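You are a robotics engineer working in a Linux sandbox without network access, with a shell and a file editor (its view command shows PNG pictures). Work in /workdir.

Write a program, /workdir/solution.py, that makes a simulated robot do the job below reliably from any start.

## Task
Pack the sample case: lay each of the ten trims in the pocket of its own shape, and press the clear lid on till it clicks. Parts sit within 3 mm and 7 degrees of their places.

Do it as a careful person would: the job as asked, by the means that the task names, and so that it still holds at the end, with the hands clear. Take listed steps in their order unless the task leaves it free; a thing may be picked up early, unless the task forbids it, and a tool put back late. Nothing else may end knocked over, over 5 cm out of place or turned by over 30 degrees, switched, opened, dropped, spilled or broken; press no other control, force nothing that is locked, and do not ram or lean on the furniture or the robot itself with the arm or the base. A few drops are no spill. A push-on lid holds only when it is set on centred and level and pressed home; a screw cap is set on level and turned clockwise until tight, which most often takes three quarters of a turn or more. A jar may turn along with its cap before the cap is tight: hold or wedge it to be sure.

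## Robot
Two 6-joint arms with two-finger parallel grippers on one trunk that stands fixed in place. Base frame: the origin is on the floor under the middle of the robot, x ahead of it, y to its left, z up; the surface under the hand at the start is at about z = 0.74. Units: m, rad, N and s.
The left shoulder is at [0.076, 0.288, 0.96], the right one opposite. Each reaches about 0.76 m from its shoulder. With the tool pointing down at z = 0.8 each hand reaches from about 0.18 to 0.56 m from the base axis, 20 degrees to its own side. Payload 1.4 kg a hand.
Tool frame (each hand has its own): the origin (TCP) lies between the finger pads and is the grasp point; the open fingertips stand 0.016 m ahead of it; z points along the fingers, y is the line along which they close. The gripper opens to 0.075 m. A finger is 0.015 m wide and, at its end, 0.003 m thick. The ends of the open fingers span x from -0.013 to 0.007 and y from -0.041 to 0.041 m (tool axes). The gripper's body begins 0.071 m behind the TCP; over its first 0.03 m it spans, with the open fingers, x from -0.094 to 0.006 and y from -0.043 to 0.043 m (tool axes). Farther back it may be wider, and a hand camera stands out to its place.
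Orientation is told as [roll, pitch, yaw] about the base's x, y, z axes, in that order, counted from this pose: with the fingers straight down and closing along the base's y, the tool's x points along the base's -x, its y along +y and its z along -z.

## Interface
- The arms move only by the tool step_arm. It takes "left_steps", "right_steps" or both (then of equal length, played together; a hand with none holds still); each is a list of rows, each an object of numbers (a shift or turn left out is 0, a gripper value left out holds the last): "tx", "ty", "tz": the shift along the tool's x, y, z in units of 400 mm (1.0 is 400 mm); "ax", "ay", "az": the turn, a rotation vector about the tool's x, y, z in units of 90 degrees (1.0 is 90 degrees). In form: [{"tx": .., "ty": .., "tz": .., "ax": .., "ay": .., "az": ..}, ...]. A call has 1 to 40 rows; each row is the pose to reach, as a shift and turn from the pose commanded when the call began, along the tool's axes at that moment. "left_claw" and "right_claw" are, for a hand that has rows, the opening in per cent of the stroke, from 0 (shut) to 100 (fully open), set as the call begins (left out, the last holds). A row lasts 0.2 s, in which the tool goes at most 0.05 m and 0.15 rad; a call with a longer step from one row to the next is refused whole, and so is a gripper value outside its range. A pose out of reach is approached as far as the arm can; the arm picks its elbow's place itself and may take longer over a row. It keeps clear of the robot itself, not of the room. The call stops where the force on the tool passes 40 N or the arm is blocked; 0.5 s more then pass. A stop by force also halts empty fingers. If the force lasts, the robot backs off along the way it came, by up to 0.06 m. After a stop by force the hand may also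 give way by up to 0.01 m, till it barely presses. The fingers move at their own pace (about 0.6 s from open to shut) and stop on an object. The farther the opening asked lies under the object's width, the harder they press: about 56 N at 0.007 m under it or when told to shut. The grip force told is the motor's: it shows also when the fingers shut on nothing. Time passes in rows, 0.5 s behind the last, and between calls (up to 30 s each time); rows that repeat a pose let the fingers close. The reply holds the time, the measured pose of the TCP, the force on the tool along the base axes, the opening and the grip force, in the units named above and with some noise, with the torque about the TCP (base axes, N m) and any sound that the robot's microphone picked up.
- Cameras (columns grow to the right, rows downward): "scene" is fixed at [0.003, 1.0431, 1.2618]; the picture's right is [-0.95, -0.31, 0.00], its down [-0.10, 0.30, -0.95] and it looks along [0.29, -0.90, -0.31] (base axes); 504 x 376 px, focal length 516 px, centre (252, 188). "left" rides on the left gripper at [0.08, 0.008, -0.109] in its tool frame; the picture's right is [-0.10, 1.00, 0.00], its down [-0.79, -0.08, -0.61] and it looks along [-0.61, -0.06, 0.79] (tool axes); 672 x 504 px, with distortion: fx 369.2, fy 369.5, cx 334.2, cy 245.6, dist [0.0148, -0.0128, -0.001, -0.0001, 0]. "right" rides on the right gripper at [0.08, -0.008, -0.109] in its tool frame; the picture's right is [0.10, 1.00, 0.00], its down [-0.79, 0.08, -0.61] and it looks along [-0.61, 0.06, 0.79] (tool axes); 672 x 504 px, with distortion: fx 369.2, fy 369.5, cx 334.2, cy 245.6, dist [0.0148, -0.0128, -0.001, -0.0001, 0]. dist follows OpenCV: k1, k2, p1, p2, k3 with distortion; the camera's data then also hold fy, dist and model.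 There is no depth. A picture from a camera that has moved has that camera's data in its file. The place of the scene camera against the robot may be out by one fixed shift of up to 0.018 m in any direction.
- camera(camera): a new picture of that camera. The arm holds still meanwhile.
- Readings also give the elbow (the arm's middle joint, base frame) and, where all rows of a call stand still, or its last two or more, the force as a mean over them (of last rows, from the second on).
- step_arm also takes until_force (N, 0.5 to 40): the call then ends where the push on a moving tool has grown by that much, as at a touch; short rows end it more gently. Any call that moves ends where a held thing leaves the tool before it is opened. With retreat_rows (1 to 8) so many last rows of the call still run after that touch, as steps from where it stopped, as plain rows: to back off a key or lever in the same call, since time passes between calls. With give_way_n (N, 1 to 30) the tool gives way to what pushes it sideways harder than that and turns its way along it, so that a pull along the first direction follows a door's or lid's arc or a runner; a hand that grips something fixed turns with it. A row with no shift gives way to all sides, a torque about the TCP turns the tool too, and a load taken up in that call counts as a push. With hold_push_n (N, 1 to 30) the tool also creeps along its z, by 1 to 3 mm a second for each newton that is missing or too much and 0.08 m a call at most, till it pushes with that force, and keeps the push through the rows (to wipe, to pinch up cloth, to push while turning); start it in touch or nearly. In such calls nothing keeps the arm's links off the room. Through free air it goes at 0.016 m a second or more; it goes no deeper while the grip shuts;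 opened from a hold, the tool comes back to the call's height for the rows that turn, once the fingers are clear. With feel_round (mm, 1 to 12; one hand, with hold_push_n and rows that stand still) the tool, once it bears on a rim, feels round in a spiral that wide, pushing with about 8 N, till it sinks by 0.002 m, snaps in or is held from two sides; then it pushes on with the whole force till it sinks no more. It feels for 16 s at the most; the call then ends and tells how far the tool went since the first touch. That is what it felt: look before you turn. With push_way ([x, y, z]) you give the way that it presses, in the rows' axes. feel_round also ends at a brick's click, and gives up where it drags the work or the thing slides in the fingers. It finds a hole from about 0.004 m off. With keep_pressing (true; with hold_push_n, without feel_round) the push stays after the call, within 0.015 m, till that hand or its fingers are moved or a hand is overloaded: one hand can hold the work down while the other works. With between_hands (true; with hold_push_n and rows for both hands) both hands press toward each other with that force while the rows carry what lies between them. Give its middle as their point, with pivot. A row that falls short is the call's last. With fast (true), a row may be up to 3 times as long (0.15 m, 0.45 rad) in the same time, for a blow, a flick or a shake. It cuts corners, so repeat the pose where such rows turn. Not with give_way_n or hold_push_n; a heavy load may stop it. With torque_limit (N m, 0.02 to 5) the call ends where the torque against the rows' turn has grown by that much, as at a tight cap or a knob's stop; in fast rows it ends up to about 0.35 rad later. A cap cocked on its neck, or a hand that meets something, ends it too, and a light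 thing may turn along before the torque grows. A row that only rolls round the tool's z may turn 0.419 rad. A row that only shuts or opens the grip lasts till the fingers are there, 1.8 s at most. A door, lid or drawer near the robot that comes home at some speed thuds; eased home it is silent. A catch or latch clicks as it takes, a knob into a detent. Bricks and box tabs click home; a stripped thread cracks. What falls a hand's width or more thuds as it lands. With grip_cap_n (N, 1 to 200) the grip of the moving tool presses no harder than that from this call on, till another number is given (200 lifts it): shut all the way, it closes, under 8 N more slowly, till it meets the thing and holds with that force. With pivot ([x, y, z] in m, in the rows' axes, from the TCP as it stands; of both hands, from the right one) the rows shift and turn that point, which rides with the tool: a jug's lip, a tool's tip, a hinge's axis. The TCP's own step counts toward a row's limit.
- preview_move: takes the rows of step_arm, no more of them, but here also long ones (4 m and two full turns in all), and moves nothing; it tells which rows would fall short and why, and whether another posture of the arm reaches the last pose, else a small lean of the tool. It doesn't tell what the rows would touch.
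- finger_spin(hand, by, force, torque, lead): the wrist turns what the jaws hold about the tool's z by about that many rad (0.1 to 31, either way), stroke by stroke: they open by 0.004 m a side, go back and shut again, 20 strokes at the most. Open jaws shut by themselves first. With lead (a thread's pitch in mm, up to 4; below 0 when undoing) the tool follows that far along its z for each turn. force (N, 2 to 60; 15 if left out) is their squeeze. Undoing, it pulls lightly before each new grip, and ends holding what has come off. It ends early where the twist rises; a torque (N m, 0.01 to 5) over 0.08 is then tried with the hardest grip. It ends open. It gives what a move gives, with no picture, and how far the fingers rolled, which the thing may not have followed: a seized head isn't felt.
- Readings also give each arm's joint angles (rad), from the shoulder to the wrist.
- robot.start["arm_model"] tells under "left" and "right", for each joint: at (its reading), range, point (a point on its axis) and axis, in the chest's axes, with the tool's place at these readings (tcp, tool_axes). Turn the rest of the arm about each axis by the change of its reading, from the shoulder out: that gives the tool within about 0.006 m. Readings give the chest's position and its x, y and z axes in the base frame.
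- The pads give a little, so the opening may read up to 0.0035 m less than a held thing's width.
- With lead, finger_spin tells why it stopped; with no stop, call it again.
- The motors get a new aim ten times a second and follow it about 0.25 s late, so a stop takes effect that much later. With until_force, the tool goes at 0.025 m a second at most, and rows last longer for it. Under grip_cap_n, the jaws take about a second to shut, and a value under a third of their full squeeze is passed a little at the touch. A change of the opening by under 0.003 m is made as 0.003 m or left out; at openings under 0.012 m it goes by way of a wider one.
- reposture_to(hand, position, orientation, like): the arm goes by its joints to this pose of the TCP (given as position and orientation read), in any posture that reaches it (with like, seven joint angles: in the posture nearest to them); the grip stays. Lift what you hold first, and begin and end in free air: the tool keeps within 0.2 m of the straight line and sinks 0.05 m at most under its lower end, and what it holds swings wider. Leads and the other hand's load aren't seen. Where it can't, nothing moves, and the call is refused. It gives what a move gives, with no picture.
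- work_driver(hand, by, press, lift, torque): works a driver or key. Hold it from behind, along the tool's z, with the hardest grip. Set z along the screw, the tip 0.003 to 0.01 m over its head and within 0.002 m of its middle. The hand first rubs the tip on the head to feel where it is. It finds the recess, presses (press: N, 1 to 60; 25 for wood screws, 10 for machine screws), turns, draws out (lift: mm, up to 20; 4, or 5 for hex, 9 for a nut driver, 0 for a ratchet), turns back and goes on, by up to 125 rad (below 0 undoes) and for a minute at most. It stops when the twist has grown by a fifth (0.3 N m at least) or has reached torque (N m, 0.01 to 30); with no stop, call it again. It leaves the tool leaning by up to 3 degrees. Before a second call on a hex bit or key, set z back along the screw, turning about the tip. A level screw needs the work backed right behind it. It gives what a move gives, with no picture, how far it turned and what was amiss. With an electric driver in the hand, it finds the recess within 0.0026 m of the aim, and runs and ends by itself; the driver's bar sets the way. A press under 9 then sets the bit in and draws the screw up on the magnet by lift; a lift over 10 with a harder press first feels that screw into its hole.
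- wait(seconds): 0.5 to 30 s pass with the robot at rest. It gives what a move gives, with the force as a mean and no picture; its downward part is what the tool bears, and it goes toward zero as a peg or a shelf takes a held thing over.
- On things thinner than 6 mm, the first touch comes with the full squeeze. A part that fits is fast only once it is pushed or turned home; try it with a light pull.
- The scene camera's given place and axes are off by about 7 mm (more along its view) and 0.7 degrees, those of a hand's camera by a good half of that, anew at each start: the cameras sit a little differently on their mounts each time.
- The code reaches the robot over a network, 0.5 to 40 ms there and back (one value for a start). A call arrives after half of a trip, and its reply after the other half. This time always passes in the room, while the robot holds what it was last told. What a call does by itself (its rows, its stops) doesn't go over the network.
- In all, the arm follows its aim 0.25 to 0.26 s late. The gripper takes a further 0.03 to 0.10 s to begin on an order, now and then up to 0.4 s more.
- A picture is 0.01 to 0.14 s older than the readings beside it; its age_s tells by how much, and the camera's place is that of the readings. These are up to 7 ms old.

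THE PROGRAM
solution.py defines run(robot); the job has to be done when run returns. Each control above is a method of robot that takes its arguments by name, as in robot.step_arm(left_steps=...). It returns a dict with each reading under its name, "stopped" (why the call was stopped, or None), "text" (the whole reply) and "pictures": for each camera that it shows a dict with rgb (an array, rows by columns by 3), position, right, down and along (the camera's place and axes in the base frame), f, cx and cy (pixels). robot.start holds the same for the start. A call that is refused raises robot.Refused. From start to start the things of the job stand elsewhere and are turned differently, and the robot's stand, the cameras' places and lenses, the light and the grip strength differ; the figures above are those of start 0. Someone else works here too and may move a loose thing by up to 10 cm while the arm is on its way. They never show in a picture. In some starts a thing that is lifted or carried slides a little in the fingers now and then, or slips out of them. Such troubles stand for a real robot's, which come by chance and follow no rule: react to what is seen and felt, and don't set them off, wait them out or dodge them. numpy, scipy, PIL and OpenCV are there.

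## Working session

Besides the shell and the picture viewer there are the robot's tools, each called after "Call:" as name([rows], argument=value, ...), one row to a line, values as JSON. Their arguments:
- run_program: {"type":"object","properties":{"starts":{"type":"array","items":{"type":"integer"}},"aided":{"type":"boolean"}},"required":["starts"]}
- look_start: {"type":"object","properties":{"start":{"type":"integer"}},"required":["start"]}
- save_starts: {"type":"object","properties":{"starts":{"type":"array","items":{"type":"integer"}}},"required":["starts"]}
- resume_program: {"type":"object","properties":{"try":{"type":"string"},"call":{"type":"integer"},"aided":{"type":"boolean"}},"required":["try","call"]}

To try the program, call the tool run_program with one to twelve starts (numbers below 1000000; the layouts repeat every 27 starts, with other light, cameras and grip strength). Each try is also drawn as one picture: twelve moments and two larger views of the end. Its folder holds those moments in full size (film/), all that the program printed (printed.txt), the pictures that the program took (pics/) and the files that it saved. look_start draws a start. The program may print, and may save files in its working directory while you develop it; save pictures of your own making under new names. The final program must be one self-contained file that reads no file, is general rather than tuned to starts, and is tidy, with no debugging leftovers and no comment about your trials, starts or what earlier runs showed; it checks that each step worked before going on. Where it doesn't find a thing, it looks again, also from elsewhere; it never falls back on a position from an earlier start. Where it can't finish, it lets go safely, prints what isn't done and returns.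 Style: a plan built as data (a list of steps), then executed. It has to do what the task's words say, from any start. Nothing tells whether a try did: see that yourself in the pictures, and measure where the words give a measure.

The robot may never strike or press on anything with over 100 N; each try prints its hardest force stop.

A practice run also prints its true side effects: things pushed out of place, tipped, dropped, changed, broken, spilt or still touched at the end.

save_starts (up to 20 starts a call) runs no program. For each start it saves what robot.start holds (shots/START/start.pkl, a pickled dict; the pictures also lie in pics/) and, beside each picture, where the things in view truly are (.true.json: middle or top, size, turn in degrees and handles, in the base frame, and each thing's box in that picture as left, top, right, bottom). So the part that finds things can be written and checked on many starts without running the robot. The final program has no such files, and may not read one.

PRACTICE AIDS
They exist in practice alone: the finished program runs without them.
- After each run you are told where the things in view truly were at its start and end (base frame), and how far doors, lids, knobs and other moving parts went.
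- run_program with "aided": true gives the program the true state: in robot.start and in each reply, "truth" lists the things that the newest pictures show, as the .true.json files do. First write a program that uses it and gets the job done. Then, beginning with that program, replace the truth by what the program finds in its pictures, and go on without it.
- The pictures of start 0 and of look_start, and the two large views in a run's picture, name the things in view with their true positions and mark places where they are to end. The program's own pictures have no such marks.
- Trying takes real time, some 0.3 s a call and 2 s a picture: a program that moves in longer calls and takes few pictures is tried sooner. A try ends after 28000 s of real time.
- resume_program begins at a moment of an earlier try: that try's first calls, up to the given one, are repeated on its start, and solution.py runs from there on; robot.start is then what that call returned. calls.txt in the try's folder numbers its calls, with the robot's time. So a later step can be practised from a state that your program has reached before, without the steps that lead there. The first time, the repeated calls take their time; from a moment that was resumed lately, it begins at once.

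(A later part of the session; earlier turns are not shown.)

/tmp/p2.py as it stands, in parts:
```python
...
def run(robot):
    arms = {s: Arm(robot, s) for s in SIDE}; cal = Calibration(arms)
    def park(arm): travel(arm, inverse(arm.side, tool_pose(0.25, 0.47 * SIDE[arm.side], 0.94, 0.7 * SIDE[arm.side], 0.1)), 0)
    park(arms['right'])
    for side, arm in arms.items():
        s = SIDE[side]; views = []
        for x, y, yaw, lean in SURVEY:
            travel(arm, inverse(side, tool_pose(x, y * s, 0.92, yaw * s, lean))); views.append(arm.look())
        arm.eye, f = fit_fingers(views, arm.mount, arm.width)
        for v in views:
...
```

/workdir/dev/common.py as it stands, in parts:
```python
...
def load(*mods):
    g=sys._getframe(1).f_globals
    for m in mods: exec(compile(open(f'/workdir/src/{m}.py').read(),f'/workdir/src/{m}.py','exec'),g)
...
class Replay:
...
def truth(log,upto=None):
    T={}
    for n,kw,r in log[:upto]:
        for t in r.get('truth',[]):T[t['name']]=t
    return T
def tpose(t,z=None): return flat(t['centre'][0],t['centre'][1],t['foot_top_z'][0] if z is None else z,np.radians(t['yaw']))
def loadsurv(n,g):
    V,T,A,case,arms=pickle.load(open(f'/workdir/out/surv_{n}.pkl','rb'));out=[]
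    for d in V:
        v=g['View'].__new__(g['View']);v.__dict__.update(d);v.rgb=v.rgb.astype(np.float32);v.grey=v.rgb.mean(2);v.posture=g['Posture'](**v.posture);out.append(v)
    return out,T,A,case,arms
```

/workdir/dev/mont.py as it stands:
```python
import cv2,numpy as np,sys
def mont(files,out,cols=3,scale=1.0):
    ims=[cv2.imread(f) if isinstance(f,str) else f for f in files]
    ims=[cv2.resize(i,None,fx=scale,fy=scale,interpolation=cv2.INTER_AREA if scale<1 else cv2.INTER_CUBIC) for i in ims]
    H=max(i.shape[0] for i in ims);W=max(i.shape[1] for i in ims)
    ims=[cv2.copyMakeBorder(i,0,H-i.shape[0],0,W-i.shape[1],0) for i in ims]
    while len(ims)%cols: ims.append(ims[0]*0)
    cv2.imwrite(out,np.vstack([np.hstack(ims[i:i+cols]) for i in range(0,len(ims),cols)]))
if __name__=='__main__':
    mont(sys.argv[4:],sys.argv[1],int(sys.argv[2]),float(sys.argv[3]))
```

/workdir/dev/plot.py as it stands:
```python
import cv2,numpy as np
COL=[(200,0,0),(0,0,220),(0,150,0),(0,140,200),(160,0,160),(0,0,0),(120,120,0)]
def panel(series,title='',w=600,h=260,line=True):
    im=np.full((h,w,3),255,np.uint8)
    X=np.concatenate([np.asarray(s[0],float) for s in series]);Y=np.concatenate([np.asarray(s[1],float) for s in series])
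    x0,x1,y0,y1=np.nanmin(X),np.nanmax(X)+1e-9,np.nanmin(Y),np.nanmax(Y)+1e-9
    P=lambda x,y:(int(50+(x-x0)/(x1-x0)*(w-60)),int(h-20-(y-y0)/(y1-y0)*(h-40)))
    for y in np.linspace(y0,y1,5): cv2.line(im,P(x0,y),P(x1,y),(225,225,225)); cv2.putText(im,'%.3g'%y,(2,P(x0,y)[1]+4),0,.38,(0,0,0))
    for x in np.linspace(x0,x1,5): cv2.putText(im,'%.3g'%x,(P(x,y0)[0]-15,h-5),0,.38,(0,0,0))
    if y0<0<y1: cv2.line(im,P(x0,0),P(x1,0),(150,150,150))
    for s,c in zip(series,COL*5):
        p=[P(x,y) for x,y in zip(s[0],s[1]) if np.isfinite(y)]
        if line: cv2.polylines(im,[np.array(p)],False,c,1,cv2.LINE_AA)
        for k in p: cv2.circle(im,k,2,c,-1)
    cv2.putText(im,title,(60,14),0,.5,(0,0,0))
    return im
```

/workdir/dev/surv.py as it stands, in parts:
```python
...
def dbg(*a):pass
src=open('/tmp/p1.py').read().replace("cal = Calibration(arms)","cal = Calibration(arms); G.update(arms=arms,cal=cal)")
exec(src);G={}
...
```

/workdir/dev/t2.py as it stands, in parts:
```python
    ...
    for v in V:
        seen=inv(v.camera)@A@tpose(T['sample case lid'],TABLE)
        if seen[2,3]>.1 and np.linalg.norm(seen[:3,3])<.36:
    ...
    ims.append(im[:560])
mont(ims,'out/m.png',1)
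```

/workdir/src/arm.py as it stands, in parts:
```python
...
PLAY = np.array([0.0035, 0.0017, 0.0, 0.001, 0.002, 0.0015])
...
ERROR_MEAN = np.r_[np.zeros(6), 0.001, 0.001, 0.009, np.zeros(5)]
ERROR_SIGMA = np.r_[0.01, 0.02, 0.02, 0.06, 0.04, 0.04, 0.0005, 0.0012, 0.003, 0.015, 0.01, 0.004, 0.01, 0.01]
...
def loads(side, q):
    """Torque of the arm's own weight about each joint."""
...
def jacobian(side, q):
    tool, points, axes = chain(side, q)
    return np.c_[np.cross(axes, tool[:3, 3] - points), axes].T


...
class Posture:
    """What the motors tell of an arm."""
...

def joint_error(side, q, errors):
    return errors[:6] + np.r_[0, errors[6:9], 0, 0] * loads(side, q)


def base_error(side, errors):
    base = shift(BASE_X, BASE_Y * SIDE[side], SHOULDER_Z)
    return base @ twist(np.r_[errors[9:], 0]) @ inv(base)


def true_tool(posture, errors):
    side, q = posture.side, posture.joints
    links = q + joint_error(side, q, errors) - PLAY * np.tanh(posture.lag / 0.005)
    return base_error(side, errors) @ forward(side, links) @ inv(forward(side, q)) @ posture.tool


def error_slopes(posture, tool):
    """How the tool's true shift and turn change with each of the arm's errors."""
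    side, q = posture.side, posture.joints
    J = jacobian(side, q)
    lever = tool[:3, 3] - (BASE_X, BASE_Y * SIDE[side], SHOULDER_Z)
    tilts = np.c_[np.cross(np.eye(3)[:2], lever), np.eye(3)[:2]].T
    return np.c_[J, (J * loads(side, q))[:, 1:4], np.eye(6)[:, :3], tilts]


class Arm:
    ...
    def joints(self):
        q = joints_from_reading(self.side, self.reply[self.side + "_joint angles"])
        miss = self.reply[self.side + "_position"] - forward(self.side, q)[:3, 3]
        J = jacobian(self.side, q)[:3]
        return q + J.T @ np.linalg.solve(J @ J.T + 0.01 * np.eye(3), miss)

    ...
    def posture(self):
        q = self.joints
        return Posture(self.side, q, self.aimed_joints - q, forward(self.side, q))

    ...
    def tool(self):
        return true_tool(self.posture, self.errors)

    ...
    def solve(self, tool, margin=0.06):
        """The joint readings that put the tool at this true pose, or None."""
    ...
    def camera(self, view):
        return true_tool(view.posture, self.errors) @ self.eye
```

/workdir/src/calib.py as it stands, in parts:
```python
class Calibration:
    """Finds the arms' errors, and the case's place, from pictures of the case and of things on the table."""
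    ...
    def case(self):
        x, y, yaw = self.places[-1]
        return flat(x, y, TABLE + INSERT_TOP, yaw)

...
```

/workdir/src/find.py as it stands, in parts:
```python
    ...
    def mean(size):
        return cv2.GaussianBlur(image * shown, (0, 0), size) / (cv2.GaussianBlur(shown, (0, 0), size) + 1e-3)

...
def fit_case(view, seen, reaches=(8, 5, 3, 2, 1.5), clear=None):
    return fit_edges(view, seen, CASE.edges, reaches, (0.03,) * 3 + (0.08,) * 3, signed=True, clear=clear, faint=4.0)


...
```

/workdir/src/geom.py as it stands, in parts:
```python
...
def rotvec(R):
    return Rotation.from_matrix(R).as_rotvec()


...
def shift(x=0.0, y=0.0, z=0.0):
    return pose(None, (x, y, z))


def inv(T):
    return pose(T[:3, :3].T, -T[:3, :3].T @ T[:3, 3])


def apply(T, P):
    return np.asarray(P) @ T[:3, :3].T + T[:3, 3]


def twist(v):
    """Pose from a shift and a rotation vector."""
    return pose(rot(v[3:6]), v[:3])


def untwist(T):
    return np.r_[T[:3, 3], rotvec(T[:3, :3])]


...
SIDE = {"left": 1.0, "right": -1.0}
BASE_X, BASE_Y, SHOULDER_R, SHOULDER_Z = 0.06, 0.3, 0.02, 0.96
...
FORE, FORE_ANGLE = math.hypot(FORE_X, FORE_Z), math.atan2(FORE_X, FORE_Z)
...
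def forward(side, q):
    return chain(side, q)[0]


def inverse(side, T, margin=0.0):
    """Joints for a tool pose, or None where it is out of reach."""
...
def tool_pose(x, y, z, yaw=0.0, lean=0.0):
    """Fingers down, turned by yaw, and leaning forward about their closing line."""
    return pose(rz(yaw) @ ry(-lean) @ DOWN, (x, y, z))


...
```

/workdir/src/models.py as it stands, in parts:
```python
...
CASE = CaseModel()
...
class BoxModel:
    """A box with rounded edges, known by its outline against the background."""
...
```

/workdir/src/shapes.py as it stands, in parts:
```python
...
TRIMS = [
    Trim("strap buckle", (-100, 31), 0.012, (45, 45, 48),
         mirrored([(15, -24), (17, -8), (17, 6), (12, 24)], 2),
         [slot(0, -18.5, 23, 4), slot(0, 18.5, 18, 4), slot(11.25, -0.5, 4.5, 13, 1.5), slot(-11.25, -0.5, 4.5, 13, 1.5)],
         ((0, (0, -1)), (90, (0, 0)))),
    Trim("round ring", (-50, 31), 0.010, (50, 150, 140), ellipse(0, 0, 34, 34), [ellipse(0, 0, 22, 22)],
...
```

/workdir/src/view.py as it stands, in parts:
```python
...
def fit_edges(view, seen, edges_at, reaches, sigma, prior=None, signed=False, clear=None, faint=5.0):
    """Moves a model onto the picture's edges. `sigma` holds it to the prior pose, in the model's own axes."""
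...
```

View /workdir/out/layouts.png

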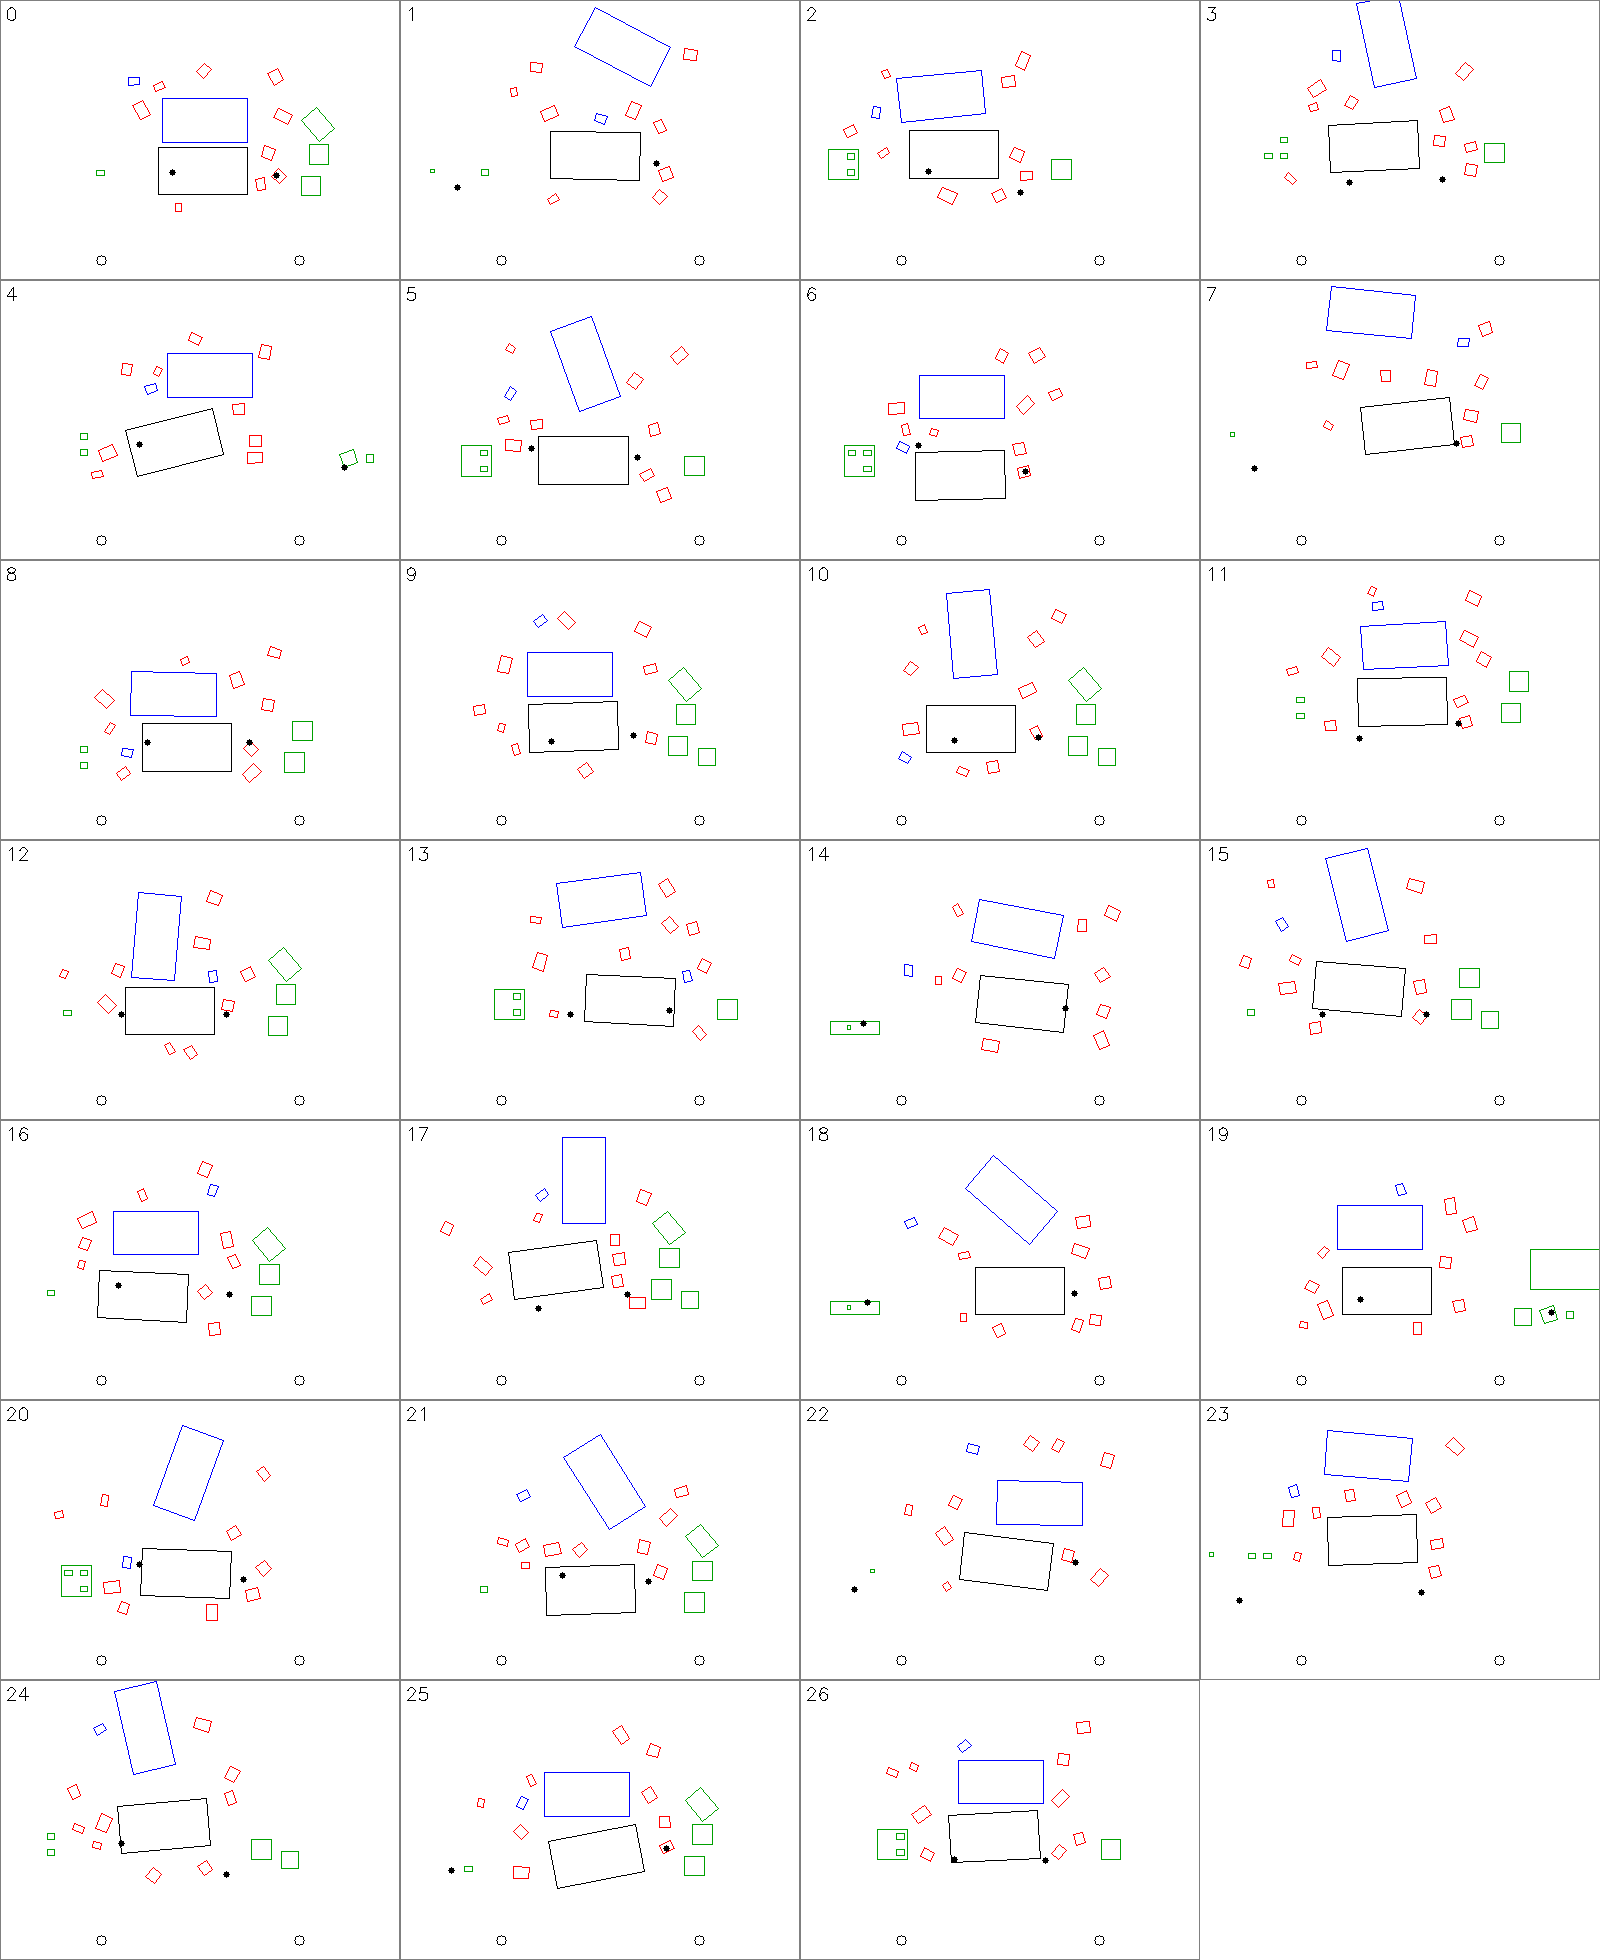

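```bash
cd /workdir && cat > dev/far.py <<'EOF'
from common import *
load('shapes','view','models','find','arm','calib')
def dbg(*a):pass
src=open('/tmp/p2.py').read().replace("cal = Calibration(arms)","cal = Calibration(arms); G.update(arms=arms,cal=cal)")
exec(src);G={}
_look=Arm.look
def look(s):
    v=_look(s);G['views'].append(v);return v
Arm.look=look
HANDLE=BoxModel((-35,-8,24),(35,8,48),3,1.5)
ims=[]
for name,first in (('011_start0',13),('011_start4',26)):
    r=Replay(name);G['views']=[]
    try: run(r)
    except (Halted,Done): pass
    T=truth(r.log) or {t['name']:t for t in json.load(open(f'shots/{name[9:]}/pics/000_scene.true.json'))['things']}
    c=T['sample case'];A=G['cal'].case@inv(tpose(c,.761))
    for v in G['views'][first:]:
        arm=G['arms'][v.posture.side];cam=arm.camera(v);tool=true_tool(v.posture,arm.errors)
        W=inv(cam)
        places=[(t.model,A@tpose(T[t.name])) for t in TRIMS if t.name in T]
        def edges(seen):
            w=seen@inv(tool);out=[]
            for m,P in places+[(CASE,G['cal'].case),(HANDLE,A@tpose(T['sample case lid']))]:
                e=m.edges(w@P);L=inv(tool)@P
                out.append(np.c_[apply(L,e[:,:3]),e[:,3:6]@L[:3,:3].T])
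            return np.vstack(out)
        best=None
        for dz in (0,.01,.02,.035):
            s0=W@shift(0,0,dz)@tool
            f=fit_edges(v,s0,edges,(20,14,10,6,4,3,2,1.5,1.5),(.03,)*3+(.1,)*3)
            if best is None or f.count>best.count:best=f
        tt=tool@inv(best.seen)@inv(arm.eye)
        phys=inverse(arm.side,inv(A)@tool,-1)
        q=v.posture.joints
        print(name,'read bend %.3f'%(q[2]+FORE_ANGLE),'phys bend',None if phys is None else round(phys[2]+FORE_ANGLE,3),'r %.3f'%np.hypot(tool[0,3]-.06,abs(tool[1,3])-.3),'d',np.round((tt[:3,3]-tool[:3,3])*1e3,1),np.round(rotvec(tt[:3,:3]@tool[:3,:3].T)*1e3),best.count,round(best.share,2),np.round(v.posture.lag*1e3))
        ims.append(v.rgb.astype(np.uint8)[...,::-1])
    print(np.round(arm.errors*1e3), untwist(A))
mont(ims,'out/m.png',5,.5)
EOF
python dev/far.py
```

```text
011_start0 read bend 1.090 phys bend 0.957 r 0.450 d [-0.7 -0.   0.8] [ 0. -1.  2.] 1138 0.79 [  5.  15.  10. -10. -14. -14.]
011_start0 read bend 0.926 phys bend 0.765 r 0.452 d [-1.1 -0.   0.6] [-0. -1.  1.] 1057 0.79 [  5.  23. -26.  -8. -14. -12.]
011_start0 read bend 0.784 phys bend 0.588 r 0.456 d [-1.5  0.2  0.4] [-0. -1.  0.] 1055 0.78 [  3.  30. -34.  -9. -14. -12.]
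011_start0 read bend 0.680 phys bend 0.44 r 0.458 d [-2.1  0.5  0.3] [-1. -2.  1.] 1011 0.78 [  3.  30. -30. -13. -14. -12.]
011_start0 read bend 0.603 phys bend 0.31 r 0.460 d [-2.9  1.   0.1] [ 1. -1.  1.] 932 0.75 [  3.  37. -53.   0. -14. -10.]
011_start0 read bend 0.484 phys bend None r 0.462 d [-4.4  2.7 -0.4] [ 0. -2.  1.] 895 0.76 [  2.  25. -34.  -3. -12. -10.]
011_start0 read bend 0.395 phys bend None r 0.463 d [-6.5  4.4 -0.7] [ 1. -1.  0.] 867 0.74 [  2.  26. -45.   0. -12. -10.]
011_start0 read bend 0.264 phys bend None r 0.465 d [-10.8   5.2  -5.7] [  5. -11.  22.] 454 0.39 [  1.  14. -14. -19. -12. -10.]
[  0.  -3.   2.  85.  19. -61.   1.   1.   9.   0.   0.  -4.  -4. -14.] [-0.021  0.005  0.     0.     0.    -0.   ]
011_start4 read bend 1.093 phys bend 1.17 r 0.438 d [ 0.6 -0.2  0.4] [ 1. -1. -1.] 1923 0.8 [ -6.  19.   7. -14.  12. -14.]
011_start4 read bend 0.914 phys bend 1.005 r 0.441 d [ 0.3 -0.8  0.6] [ 0. -1. -1.] 1644 0.79 [ -6.  16. -14. -21.  12. -10.]
011_start4 read bend 0.756 phys bend 0.866 r 0.445 d [ 0.3 -0.5  0.7] [ 0. -0. -1.] 1405 0.79 [ -7.  13.  -6. -25.  12. -10.]
011_start4 read bend 0.672 phys bend 0.794 r 0.446 d [ 0.3 -0.8  0.8] [-0. -1. -1.] 1297 0.77 [ -6.  19. -22. -16.  12.  -9.]
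011_start4 read bend 0.557 phys bend 0.698 r 0.449 d [ 0.  -1.1  0.8] [-0. -0. -1.] 1210 0.78 [ -6.  11.  -7. -25.  12.  -9.]
011_start4 read bend 0.490 phys bend 0.648 r 0.451 d [-0.2 -1.   0.8] [-0.  1. -1.] 1101 0.78 [ -6.  31. -40.   2.  12.  -9.]
011_start4 read bend 0.373 phys bend 0.566 r 0.453 d [-0.6 -1.5  0.7] [ 0. -0. -1.] 1076 0.8 [ -6.  13. -23.  -9.  12.  -9.]
011_start4 read bend 0.282 phys bend 0.507 r 0.455 d [-1.  -2.1  0.8] [ 0.  1. -1.] 996 0.79 [ -6.  30. -32.   2.  12.  -9.]
011_start4 read bend 0.130 phys bend 0.445 r 0.457 d [-2.3 -3.2  0.7] [ 2. -0. -1.] 964 0.79 [ -5.   4.  20. -16.  12.  -9.]
011_start4 read bend 0.095 phys bend 0.433 r 0.459 d [-3.1 -3.9 -1.4] [-6.  9. -1.] 927 0.78 [ -5.  36. -35.  21.  10.  -9.]
[  1.   0. -10. -60. -14.  -8.   1.   0.   8.  -5.  -0.   1.  -5. -13.] [ 0.012  0.001  0.     0.     0.    -0.004]
```

```bash
cd /workdir && cat > dev/far2.py <<'EOF'
# test: constant shift is realised through a damped linearised joint correction
exec(open('dev/far.py').read().split("ims=[]")[0])
from scipy.optimize import least_squares
DATA=[]
for name,first in (('011_start0',13),('011_start4',26)):
    r=Replay(name);G['views']=[]
    try: run(r)
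    except (Halted,Done): pass
    T=truth(r.log) or {t['name']:t for t in json.load(open(f'shots/{name[9:]}/pics/000_scene.true.json'))['things']}
    c=T['sample case'];A=G['cal'].case@inv(tpose(c,.761));arm=G['arms'][G['views'][-1].posture.side]
    obs=[(p,tpose(c,.761)@inv(h)) for p,h,i in G['cal'].sightings if p.side==arm.side];n0=len(obs)
    for v in G['views'][first:]:
        cam=arm.camera(v);tool=true_tool(v.posture,arm.errors)
        W=inv(cam)
        places=[(t.model,A@tpose(T[t.name])) for t in TRIMS if t.name in T]
        def edges(seen):
            w=seen@inv(tool);out=[]
            for m,P in places+[(CASE,G['cal'].case),(HANDLE,A@tpose(T['sample case lid']))]:
                e=m.edges(w@P);L=inv(tool)@P
                out.append(np.c_[apply(L,e[:,:3]),e[:,3:6]@L[:3,:3].T])
            return np.vstack(out)
        best=None
        for dz,dr in itertools.product((0,.01),(0,.01,.02)):
            s0=W@shift(dr*math.cos(v.posture.joints[0]),dr*math.sin(v.posture.joints[0]),dz)@tool
            f=fit_edges(v,s0,edges,(14,10,6,4,3,2,1.5,1.5),(.03,)*3+(.1,)*3)
            if best is None or f.count>best.count:best=f
        if best.share>.65: obs.append((v.posture,inv(A)@tool@inv(best.seen)@inv(arm.eye)))
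    DATA.append((arm.side,[(p.joints,p.lag,p.tool,t) for p,t in obs],n0,arm.errors))
pickle.dump(DATA,open('out/far.pkl','wb'))
EOF
python dev/far2.py && cat > dev/far3.py <<'EOF'
from common import *
load('shapes','view','models','find','arm','calib')
from scipy.optimize import least_squares
DATA=pickle.load(open('out/far.pkl','rb'))
def model(side,q,lag,tool,e,lam,w):
    J=jacobian(side,q)*np.r_[1,1,1,w,w,w][:,None]
    links=q+joint_error(side,q,e)-PLAY*np.tanh(lag/.005)+J.T@np.linalg.solve(J@J.T+lam**2*np.eye(6),np.r_[e[9:12],0,0,0])
    e2=e.copy();e2[9:12]=0
    return base_error(side,e2)@forward(side,links)@inv(forward(side,q))@tool,links
for lam,w in itertools.product((0.001,.005,.01,.02,.03),(1,.3)):
  print('lam',lam,w)
  for side,obs,n0,e0 in DATA:
    def res(e,raw=False):
        out=[]
        for q,lag,tool,t in obs:
            m,_=model(side,q,lag,tool,e,lam,w);out.append(np.r_[t[:3,3]-m[:3,3],rotvec(t[:3,:3]@m[:3,:3].T)])
        out=np.array(out)
        return out if raw else np.r_[(out/Calibration.NOISE).ravel(),(e-ERROR_MEAN)/ERROR_SIGMA]
    s=least_squares(res,e0);R=res(s.x,True)
    print('  ',side,round(2*s.cost,1),np.round(s.x*1e3),'far',np.round(np.linalg.norm(R[n0:,:3],axis=1)*1e3,1))
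EOF
python dev/far3.py
```

```text
lam 0.001 1
   left 35.4 [ -2.   4.   3.  81.  22. -59.   1.   1.  10.  22.  -5.  -3.  -8. -19.] far [0.4 0.2 0.2 0.3 0.4 0.6 0.7 1. ]
   right 187.8 [  6. -21.  33. -96. -11. -12.   1.   2.   7. -11.   1.   9. -11. -14.] far [2.1 0.7 0.2 0.7 1.7 2.  3.  3.7 1.5 3. ]
lam 0.001 0.3
   left 35.4 [ -2.   4.   3.  81.  22. -59.   1.   1.  10.  22.  -5.  -3.  -8. -19.] far [0.4 0.2 0.2 0.3 0.4 0.6 0.7 1. ]
   right 186.1 [  6. -21.  33. -96. -11. -12.   1.   2.   7. -11.   1.   9. -11. -14.] far [2.1 0.7 0.2 0.7 1.7 2.  3.  3.6 1.5 3. ]
lam 0.005 1
   left 35.6 [ -2.   3.   4.  80.  22. -59.   1.   1.  10.  22.  -5.  -3.  -8. -19.] far [0.4 0.1 0.2 0.3 0.4 0.6 0.7 1. ]
   right 125.2 [  6. -16.  24. -88. -11. -11.   1.   2.   7. -12.   1.   7. -10. -15.] far [1.7 0.5 0.2 0.6 1.4 1.6 2.3 2.7 1.2 2.3]
lam 0.005 0.3
   left 37.2 [ -2.   2.   5.  81.  22. -59.   1.   1.  10.  22.  -5.  -3.  -8. -18.] far [0.4 0.1 0.2 0.3 0.4 0.6 0.7 1.2]
   right 100.5 [  5. -13.  21. -85. -12. -10.   1.   2.   7. -13.   1.   6.  -9. -15.] far [1.5 0.4 0.2 0.6 1.3 1.4 2.  2.3 1.4 2. ]
lam 0.01 1
   left 40.1 [ -2.   2.   7.  79.  22. -58.   1.   1.  10.  22.  -5.  -3.  -8. -18.] far [0.4 0.1 0.2 0.3 0.4 0.4 0.6 1.6]
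   right 47.5 [  4.  -3.  -2. -63. -13.  -8.   1.   1.   8. -15.  -0.   2.  -7. -15.] far [0.5 0.3 0.1 0.3 0.5 0.4 0.5 0.5 1.6 1.3]
lam 0.01 0.3
   left 57.9 [ -2.  -2.   5.  83.  22. -58.   1.   1.  11.  23.  -5.  -3.  -8. -18.] far [0.4 0.2 0.3 0.4 0.4 0.4 0.7 2.9]
   right 49.7 [  3.   5.  -9. -60. -13.  -8.   1.   0.   7. -16.  -1.   1.  -6. -15.] far [0.2 0.4 0.1 0.2 0.2 0.2 0.3 0.9 1.1 2.3]
lam 0.02 1
   left 70.7 [ -2.  -0.   6.  82.  22. -58.   1.   1.  10.  23.  -6.  -3.  -8. -18.] far [0.4 0.2 0.5 0.7 0.7 0.3 0.3 3.8]
   right 379.5 [  1.   9. -43. -28. -16.  -5.   1.  -0.  15. -19.  -2.  -6.  -3. -14.] far [ 0.7  0.7  1.2  1.4  1.5  1.8  1.4  0.9  5.9 10.1]
lam 0.02 0.3
   left 145.9 [ -1.  -5. -12. 103.  22. -60.   1.   1.  13.  22.  -6.  -8.  -8. -18.] far [0.7 0.5 0.9 1.2 1.1 0.6 0.6 6.2]
   right 348.3 [  1.  19. -38. -42. -15.  -5.   1.  -0.  11. -20.  -3.  -3.  -4. -14.] far [0.4 0.5 1.  1.1 1.1 1.2 0.7 0.4 5.8 8.9]
lam 0.03 1
   left 99.5 [ -2.  -1.   2.  87.  22. -59.   1.   1.   9.  23.  -6.  -4.  -8. -18.] far [0.4 0.4 0.9 1.3 1.4 1.1 0.6 4.7]
   right 703.5 [  1.  -2. -39. -35. -15.  -5.   1.   1.  19. -19.  -2.  -5.  -6. -12.] far [ 1.4  1.1  1.5  1.4  0.9  0.8  1.4  3.3 10.  12.6]
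lam 0.03 0.3
   left 200.5 [ -0.  -6. -23. 118.  23. -61.   2.   1.  15.  22.  -6. -11.  -9. -17.] far [1.  0.8 1.4 1.8 1.9 1.3 0.4 6.7]
   right 547.5 [  1.  22. -42. -46. -15.  -5.   1.   0.  12. -22.  -4.  -2.  -4. -14.] far [ 0.9  0.8  1.1  1.   0.6  0.4  1.4  3.1  8.  10.1]
```

```bash
cd /workdir
python - <<'EOF'
import re
p='/workdir/src/arm.py';s=open(p).read()
old=s[s.index("def joint_error"):s.index("def error_slopes")]
new='''def joint_error(side, q, errors):
    J = jacobian(side, q)
    drift = J.T @ np.linalg.solve(J @ J.T + 1e-4 * np.eye(6), np.r_[errors[9:12], 0, 0, 0])
    return errors[:6] + np.r_[0, errors[6:9], 0, 0] * loads(side, q) + drift


def base_error(side, errors):
    base = shift(BASE_X, BASE_Y * SIDE[side], SHOULDER_Z)
    return base @ twist(np.r_[0, 0, 0, errors[12:], 0]) @ inv(base)


def true_tool(posture, errors):
    side, q = posture.side, posture.joints
    links = q + joint_error(side, q, errors) - PLAY * np.tanh(posture.lag / 0.005)
    return base_error(side, errors) @ forward(side, links) @ inv(forward(side, q)) @ posture.tool


'''
s=s.replace(old,new);open(p,'w').write(s)
EOF
cat > dev/t3.py <<'EOF'
from common import *
load('shapes','view','models','find','arm','calib')
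from scipy.optimize import least_squares
E=[]
for n in (0,6,4,22,16,11,7,24):
    V,T,A,case,arms=loadsurv('010_start%d'%n,globals());C=tpose(T['sample case'],.761)
    for h in SIDE:
        obs=[]
        for v in V:
            if v.posture.side==h:
                f=fit_case(v,inv(v.camera)@case)
                if f.share>.75 and f.count>450: obs.append((v.posture,C@inv(v.eye@f.seen)))
        def res(e,raw=False):
            out=[]
            for p,t in obs:
                m=true_tool(p,e);out.append(np.r_[t[:3,3]-m[:3,3],rotvec(t[:3,:3]@m[:3,:3].T)])
            out=np.array(out)
            return out if raw else np.r_[(out/Calibration.NOISE).ravel(),(e-ERROR_MEAN)/ERROR_SIGMA]
        s=least_squares(res,arms[h][1]);R=res(s.x,True);E.append((h,s.x,obs))
        print(n,h[0],len(obs),round(2*s.cost),np.round(s.x*1e3,1),np.round(R.std(0)*1e3,1))
X=np.array([e for h,e,o in E]);print(np.round(X.mean(0)*1e3,1),np.round(X.std(0)*1e3,1))
for r in (.25,.3,.35,.4):
  for yy in (.3,.15):
   for z in (.8,.9):
    D=[]
    for h,e,o in E:
        q=inverse(h,tool_pose(.06+r,yy*SIDE[h],z));t=true_tool(Posture(h,q,np.zeros(6),forward(h,q)),e);D.append((t[:3,3]-forward(h,q)[:3,3])*(1,SIDE[h],1))
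    print(r,yy,z,np.round(np.mean(D,0)*1e3,1),np.round(np.std(D,0)*1e3,1))
EOF
python dev/t3.py
```

```text
0 l 9 28 [  1.4   6.9   2.6  82.1  18.2 -61.8   0.6   1.    9.5  21.2  -5.1  -3.1  -5.  -20.4] [0.4 0.5 0.3 1.3 2.1 1.1]
0 r 8 18 [  8.    3.4  -1.2 -16.5 -27.9 -19.5   0.8   0.8   7.7  -2.8   0.3  -0.6  -2.9 -20.4] [0.4 0.3 0.3 2.  1.2 1.2]
6 l 9 25 [  5.6   5.4   0.3  63.1 -10.4 -10.7   0.6   0.7   8.7  16.2   0.6  -1.    2.2 -10.5] [0.6 0.6 0.2 1.4 1.5 0.9]
6 r 7 22 [  4.   -7.2   1.3   9.9 -16.9  29.5   1.1   1.1   8.2   3.7   1.9  -0.4  -7.9 -13.9] [0.5 0.2 0.2 1.9 3.3 1.7]
4 l 8 22 [  5.3  -9.9  -2.4 -27.2  -1.3   8.6   1.1   1.    9.6  -7.7  -0.5   1.    1.7  -5.6] [0.8 0.5 0.4 1.1 1.7 0.7]
4 r 8 23 [  7.   -0.5  -6.5 -61.3 -14.8 -10.2   1.2   0.3   6.3 -14.8  -1.4   1.2  -5.1 -13.3] [0.6 0.4 0.4 2.1 1.9 0.7]
22 l 7 13 [  4.7  -8.   -4.1  -7.3   8.4 -49.    1.    0.8   8.3  -3.7  -4.2  -0.3   6.7  -7.9] [0.6 0.4 0.2 0.9 1.1 0.6]
22 r 8 29 [  8.9  -0.1   8.1  39.2 -13.8 -30.1   0.7   1.2   9.7  15.2  -1.7  -1.1  -2.  -15.1] [0.6 0.4 0.3 3.  1.7 1.2]
16 l 11 76 [-17.5   5.3   0.2  17.4  62.9  28.3  -0.    1.4  11.3   6.8  -2.    0.5  -3.3 -10.3] [0.6 1.2 0.5 2.8 2.6 1. ]
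16 r 6 9 [  2.7  -2.8   4.4  18.8 -19.8 -33.6   0.8   1.    8.    5.8  -0.7  -1.2  -7.5 -16.3] [0.2 0.3 0.2 1.  1.1 0.7]
11 l 9 23 [  6.1   4.2  -1.2   3.4 -11.7 -22.8   0.9   1.2   9.    1.2  -0.3  -0.4   2.1 -18.3] [0.5 0.5 0.3 1.6 1.8 1.7]
11 r 10 31 [ -5.7   2.9  -8.  -13.7   0.5 120.2   1.1   0.8   7.7  -2.9   6.7   0.3  -0.5 -13.3] [0.4 0.4 0.4 1.7 2.1 1.2]
7 l 9 26 [ -0.9   5.6  -0.6 -55.  -10.8 -11.8   0.8   1.1   9.5 -11.2   2.5   2.8   4.3 -16.1] [0.6 0.4 0.4 1.9 2.1 1. ]
7 r 9 23 [ 1.3 -2.3 -3.3 27.3 -9.7  6.9  0.8  1.2  8.9  6.6  1.5 -0.1 -5.3 -6.7] [0.3 0.3 0.6 2.7 1.7 1.3]
24 l 10 27 [ 11.7  -3.4  -1.3  10.7 -22.5  12.6   1.    0.8   9.2   2.4  -0.1   0.5   3.1  -7.4] [0.5 0.7 0.4 1.3 2.  0.9]
24 r 7 16 [  7.8  -1.8  -0.9  -0.2 -11.2 -34.6   1.    0.7   7.9   2.5  -1.8  -0.8  -8.1 -17.7] [0.5 0.4 0.3 1.  0.9 1.9]
[  3.2  -0.2  -0.8   5.7  -5.   -4.9   0.8   0.9   8.7   2.4  -0.3  -0.2  -1.7 -13.3] [ 6.7  5.1  3.8 36.6 20.8 40.9  0.3  0.3  1.1  9.5  2.7  1.2  4.5  4.7]
0.25 0.3 0.8 [1.2 1.3 1.8] [1.3 1.  0.4]
0.25 0.3 0.9 [0.4 0.9 1.5] [1.2 0.9 0.4]
0.25 0.15 0.8 [1.9 2.7 0.7] [1.6 4.3 0.6]
0.25 0.15 0.9 [1.1 2.1 0.4] [1.6 4.3 0.6]
0.3 0.3 0.8 [0.9 1.2 1.8] [1.3 0.8 0.5]
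0.3 0.3 0.9 [0.3 0.9 1.6] [1.2 0.7 0.5]
0.3 0.15 0.8 [1.5 2.6 0.6] [1.3 3.8 0.6]
0.3 0.15 0.9 [0.9 2.  0.4] [1.3 3.8 0.5]
0.35 0.3 0.8 [0.6 1.1 1.6] [1.3 0.8 0.6]
0.35 0.3 0.9 [0.2 0.8 1.4] [1.2 0.6 0.6]
0.35 0.15 0.8 [1.1 2.5 0.5] [1.2 3.3 0.6]
0.35 0.15 0.9 [0.7 1.8 0.3] [1.2 3.4 0.5]
0.4 0.3 0.8 [0.4 1.1 1.3] [1.3 0.9 0.8]
0.4 0.3 0.9 [0.1 0.8 1.1] [1.2 0.7 0.7]
0.4 0.15 0.8 [0.7 2.4 0.2] [1.1 3.  0.8]
0.4 0.15 0.9 [ 0.4  1.8 -0. ] [1.1 3.1 0.7]
```

```bash
cd /workdir && python - <<'EOF'
import json,glob,collections
seen=collections.defaultdict(list)
job=['sample case','sample case lid','strap buckle','round ring','wedge cord lock','strap slider','triangle ring','oval cord lock','strap hook','half-round ring','ladder lock','bell cord end']
ALL={}
for n in range(27):
    T={}
    for f in glob.glob(f'shots/{n}/pics/*.true.json'):
        for t in json.load(open(f))['things']: T[t['name']]=t
    ALL[n]=T
    miss=[j for j in job if j not in T]
    if miss: print(n,'missing',miss)
    for k,t in T.items():
        if k not in job: seen[k].append((n,t['centre'][0],t['centre'][1],t['size'],t['foot_top_z'][1]))
import pickle;pickle.dump(ALL,open('out/layouts.pkl','wb'))
for k,v in seen.items():
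    print(k,len(v),'size',v[0][3],'top',max(a[4] for a in v),'x',min(a[1] for a in v),max(a[1] for a in v),'|y|',min(abs(a[2]) for a in v),max(abs(a[2]) for a in v))
EOF
```

```text
drum hood 18 size [0.059, 0.059, 0.02] top 0.76 x 0.235 0.385 |y| 0.187 0.387
baffle ring 11 size [0.059, 0.059, 0.018] top 0.758 x 0.33 0.48 |y| 0.21 0.36
separator drum 8 size [0.083, 0.06, 0.072] top 0.812 x 0.421 0.521 |y| 0.208 0.358
blue toggle button 15 size [0.023, 0.016, 0.028] top 0.773 x 0.274 0.424 |y| 0.251 0.451
toggle spring 6 size [0.011, 0.011, 0.017] top 0.762 x 0.28 0.38 |y| 0.386 0.572
green toggle button 4 size [0.023, 0.016, 0.028] top 0.773 x 0.276 0.376 |y| 0.349 0.449
red toggle button 13 size [0.023, 0.016, 0.028] top 0.773 x 0.226 0.376 |y| 0.251 0.451
button holder 6 size [0.092, 0.092, 0.01] top 0.75 x 0.3 0.35 |y| 0.275 0.475
rotor 2 size [0.043, 0.043, 0.014] top 0.754 x 0.258 0.308 |y| 0.451 0.451
small thumb nut 2 size [0.023, 0.023, 0.014] top 0.754 x 0.258 0.308 |y| 0.515 0.515
yellow toggle button 2 size [0.023, 0.016, 0.028] top 0.773 x 0.324 0.324 |y| 0.399 0.449
floor disc 6 size [0.051, 0.051, 0.01] top 0.75 x 0.252 0.302 |y| 0.273 0.373
spring holder 2 size [0.15, 0.04, 0.009] top 0.749 x 0.28 0.28 |y| 0.44 0.44
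separator base 1 size [0.22, 0.12, 0.078] top 0.817 x 0.395 0.395 |y| 0.505 0.505
```

```bash
cd /workdir && cat > /tmp/v.py <<'EOF'
import sys;sys.path.append('/workdir/dev')
from common import *
load('shapes','view','models','find','arm','calib')
V,T,A,case,arms=loadsurv('010_start'+sys.argv[1],globals())
idx=[int(a) for a in sys.argv[2].split(',')]
print(len(V),[v.posture.side[0] for v in V])
mont([V[i].rgb.astype(np.uint8)[...,::-1] for i in idx],'out/m.png',3,.8)
EOF
python /tmp/v.py 11 0,2,3,4,5,7,14,15,17
```

```text
26 ['l', 'l', 'l', 'l', 'l', 'l', 'l', 'l', 'l', 'l', 'l', 'l', 'l', 'r', 'r', 'r', 'r', 'r', 'r', 'r', 'r', 'r', 'r', 'r', 'r', 'r']
```

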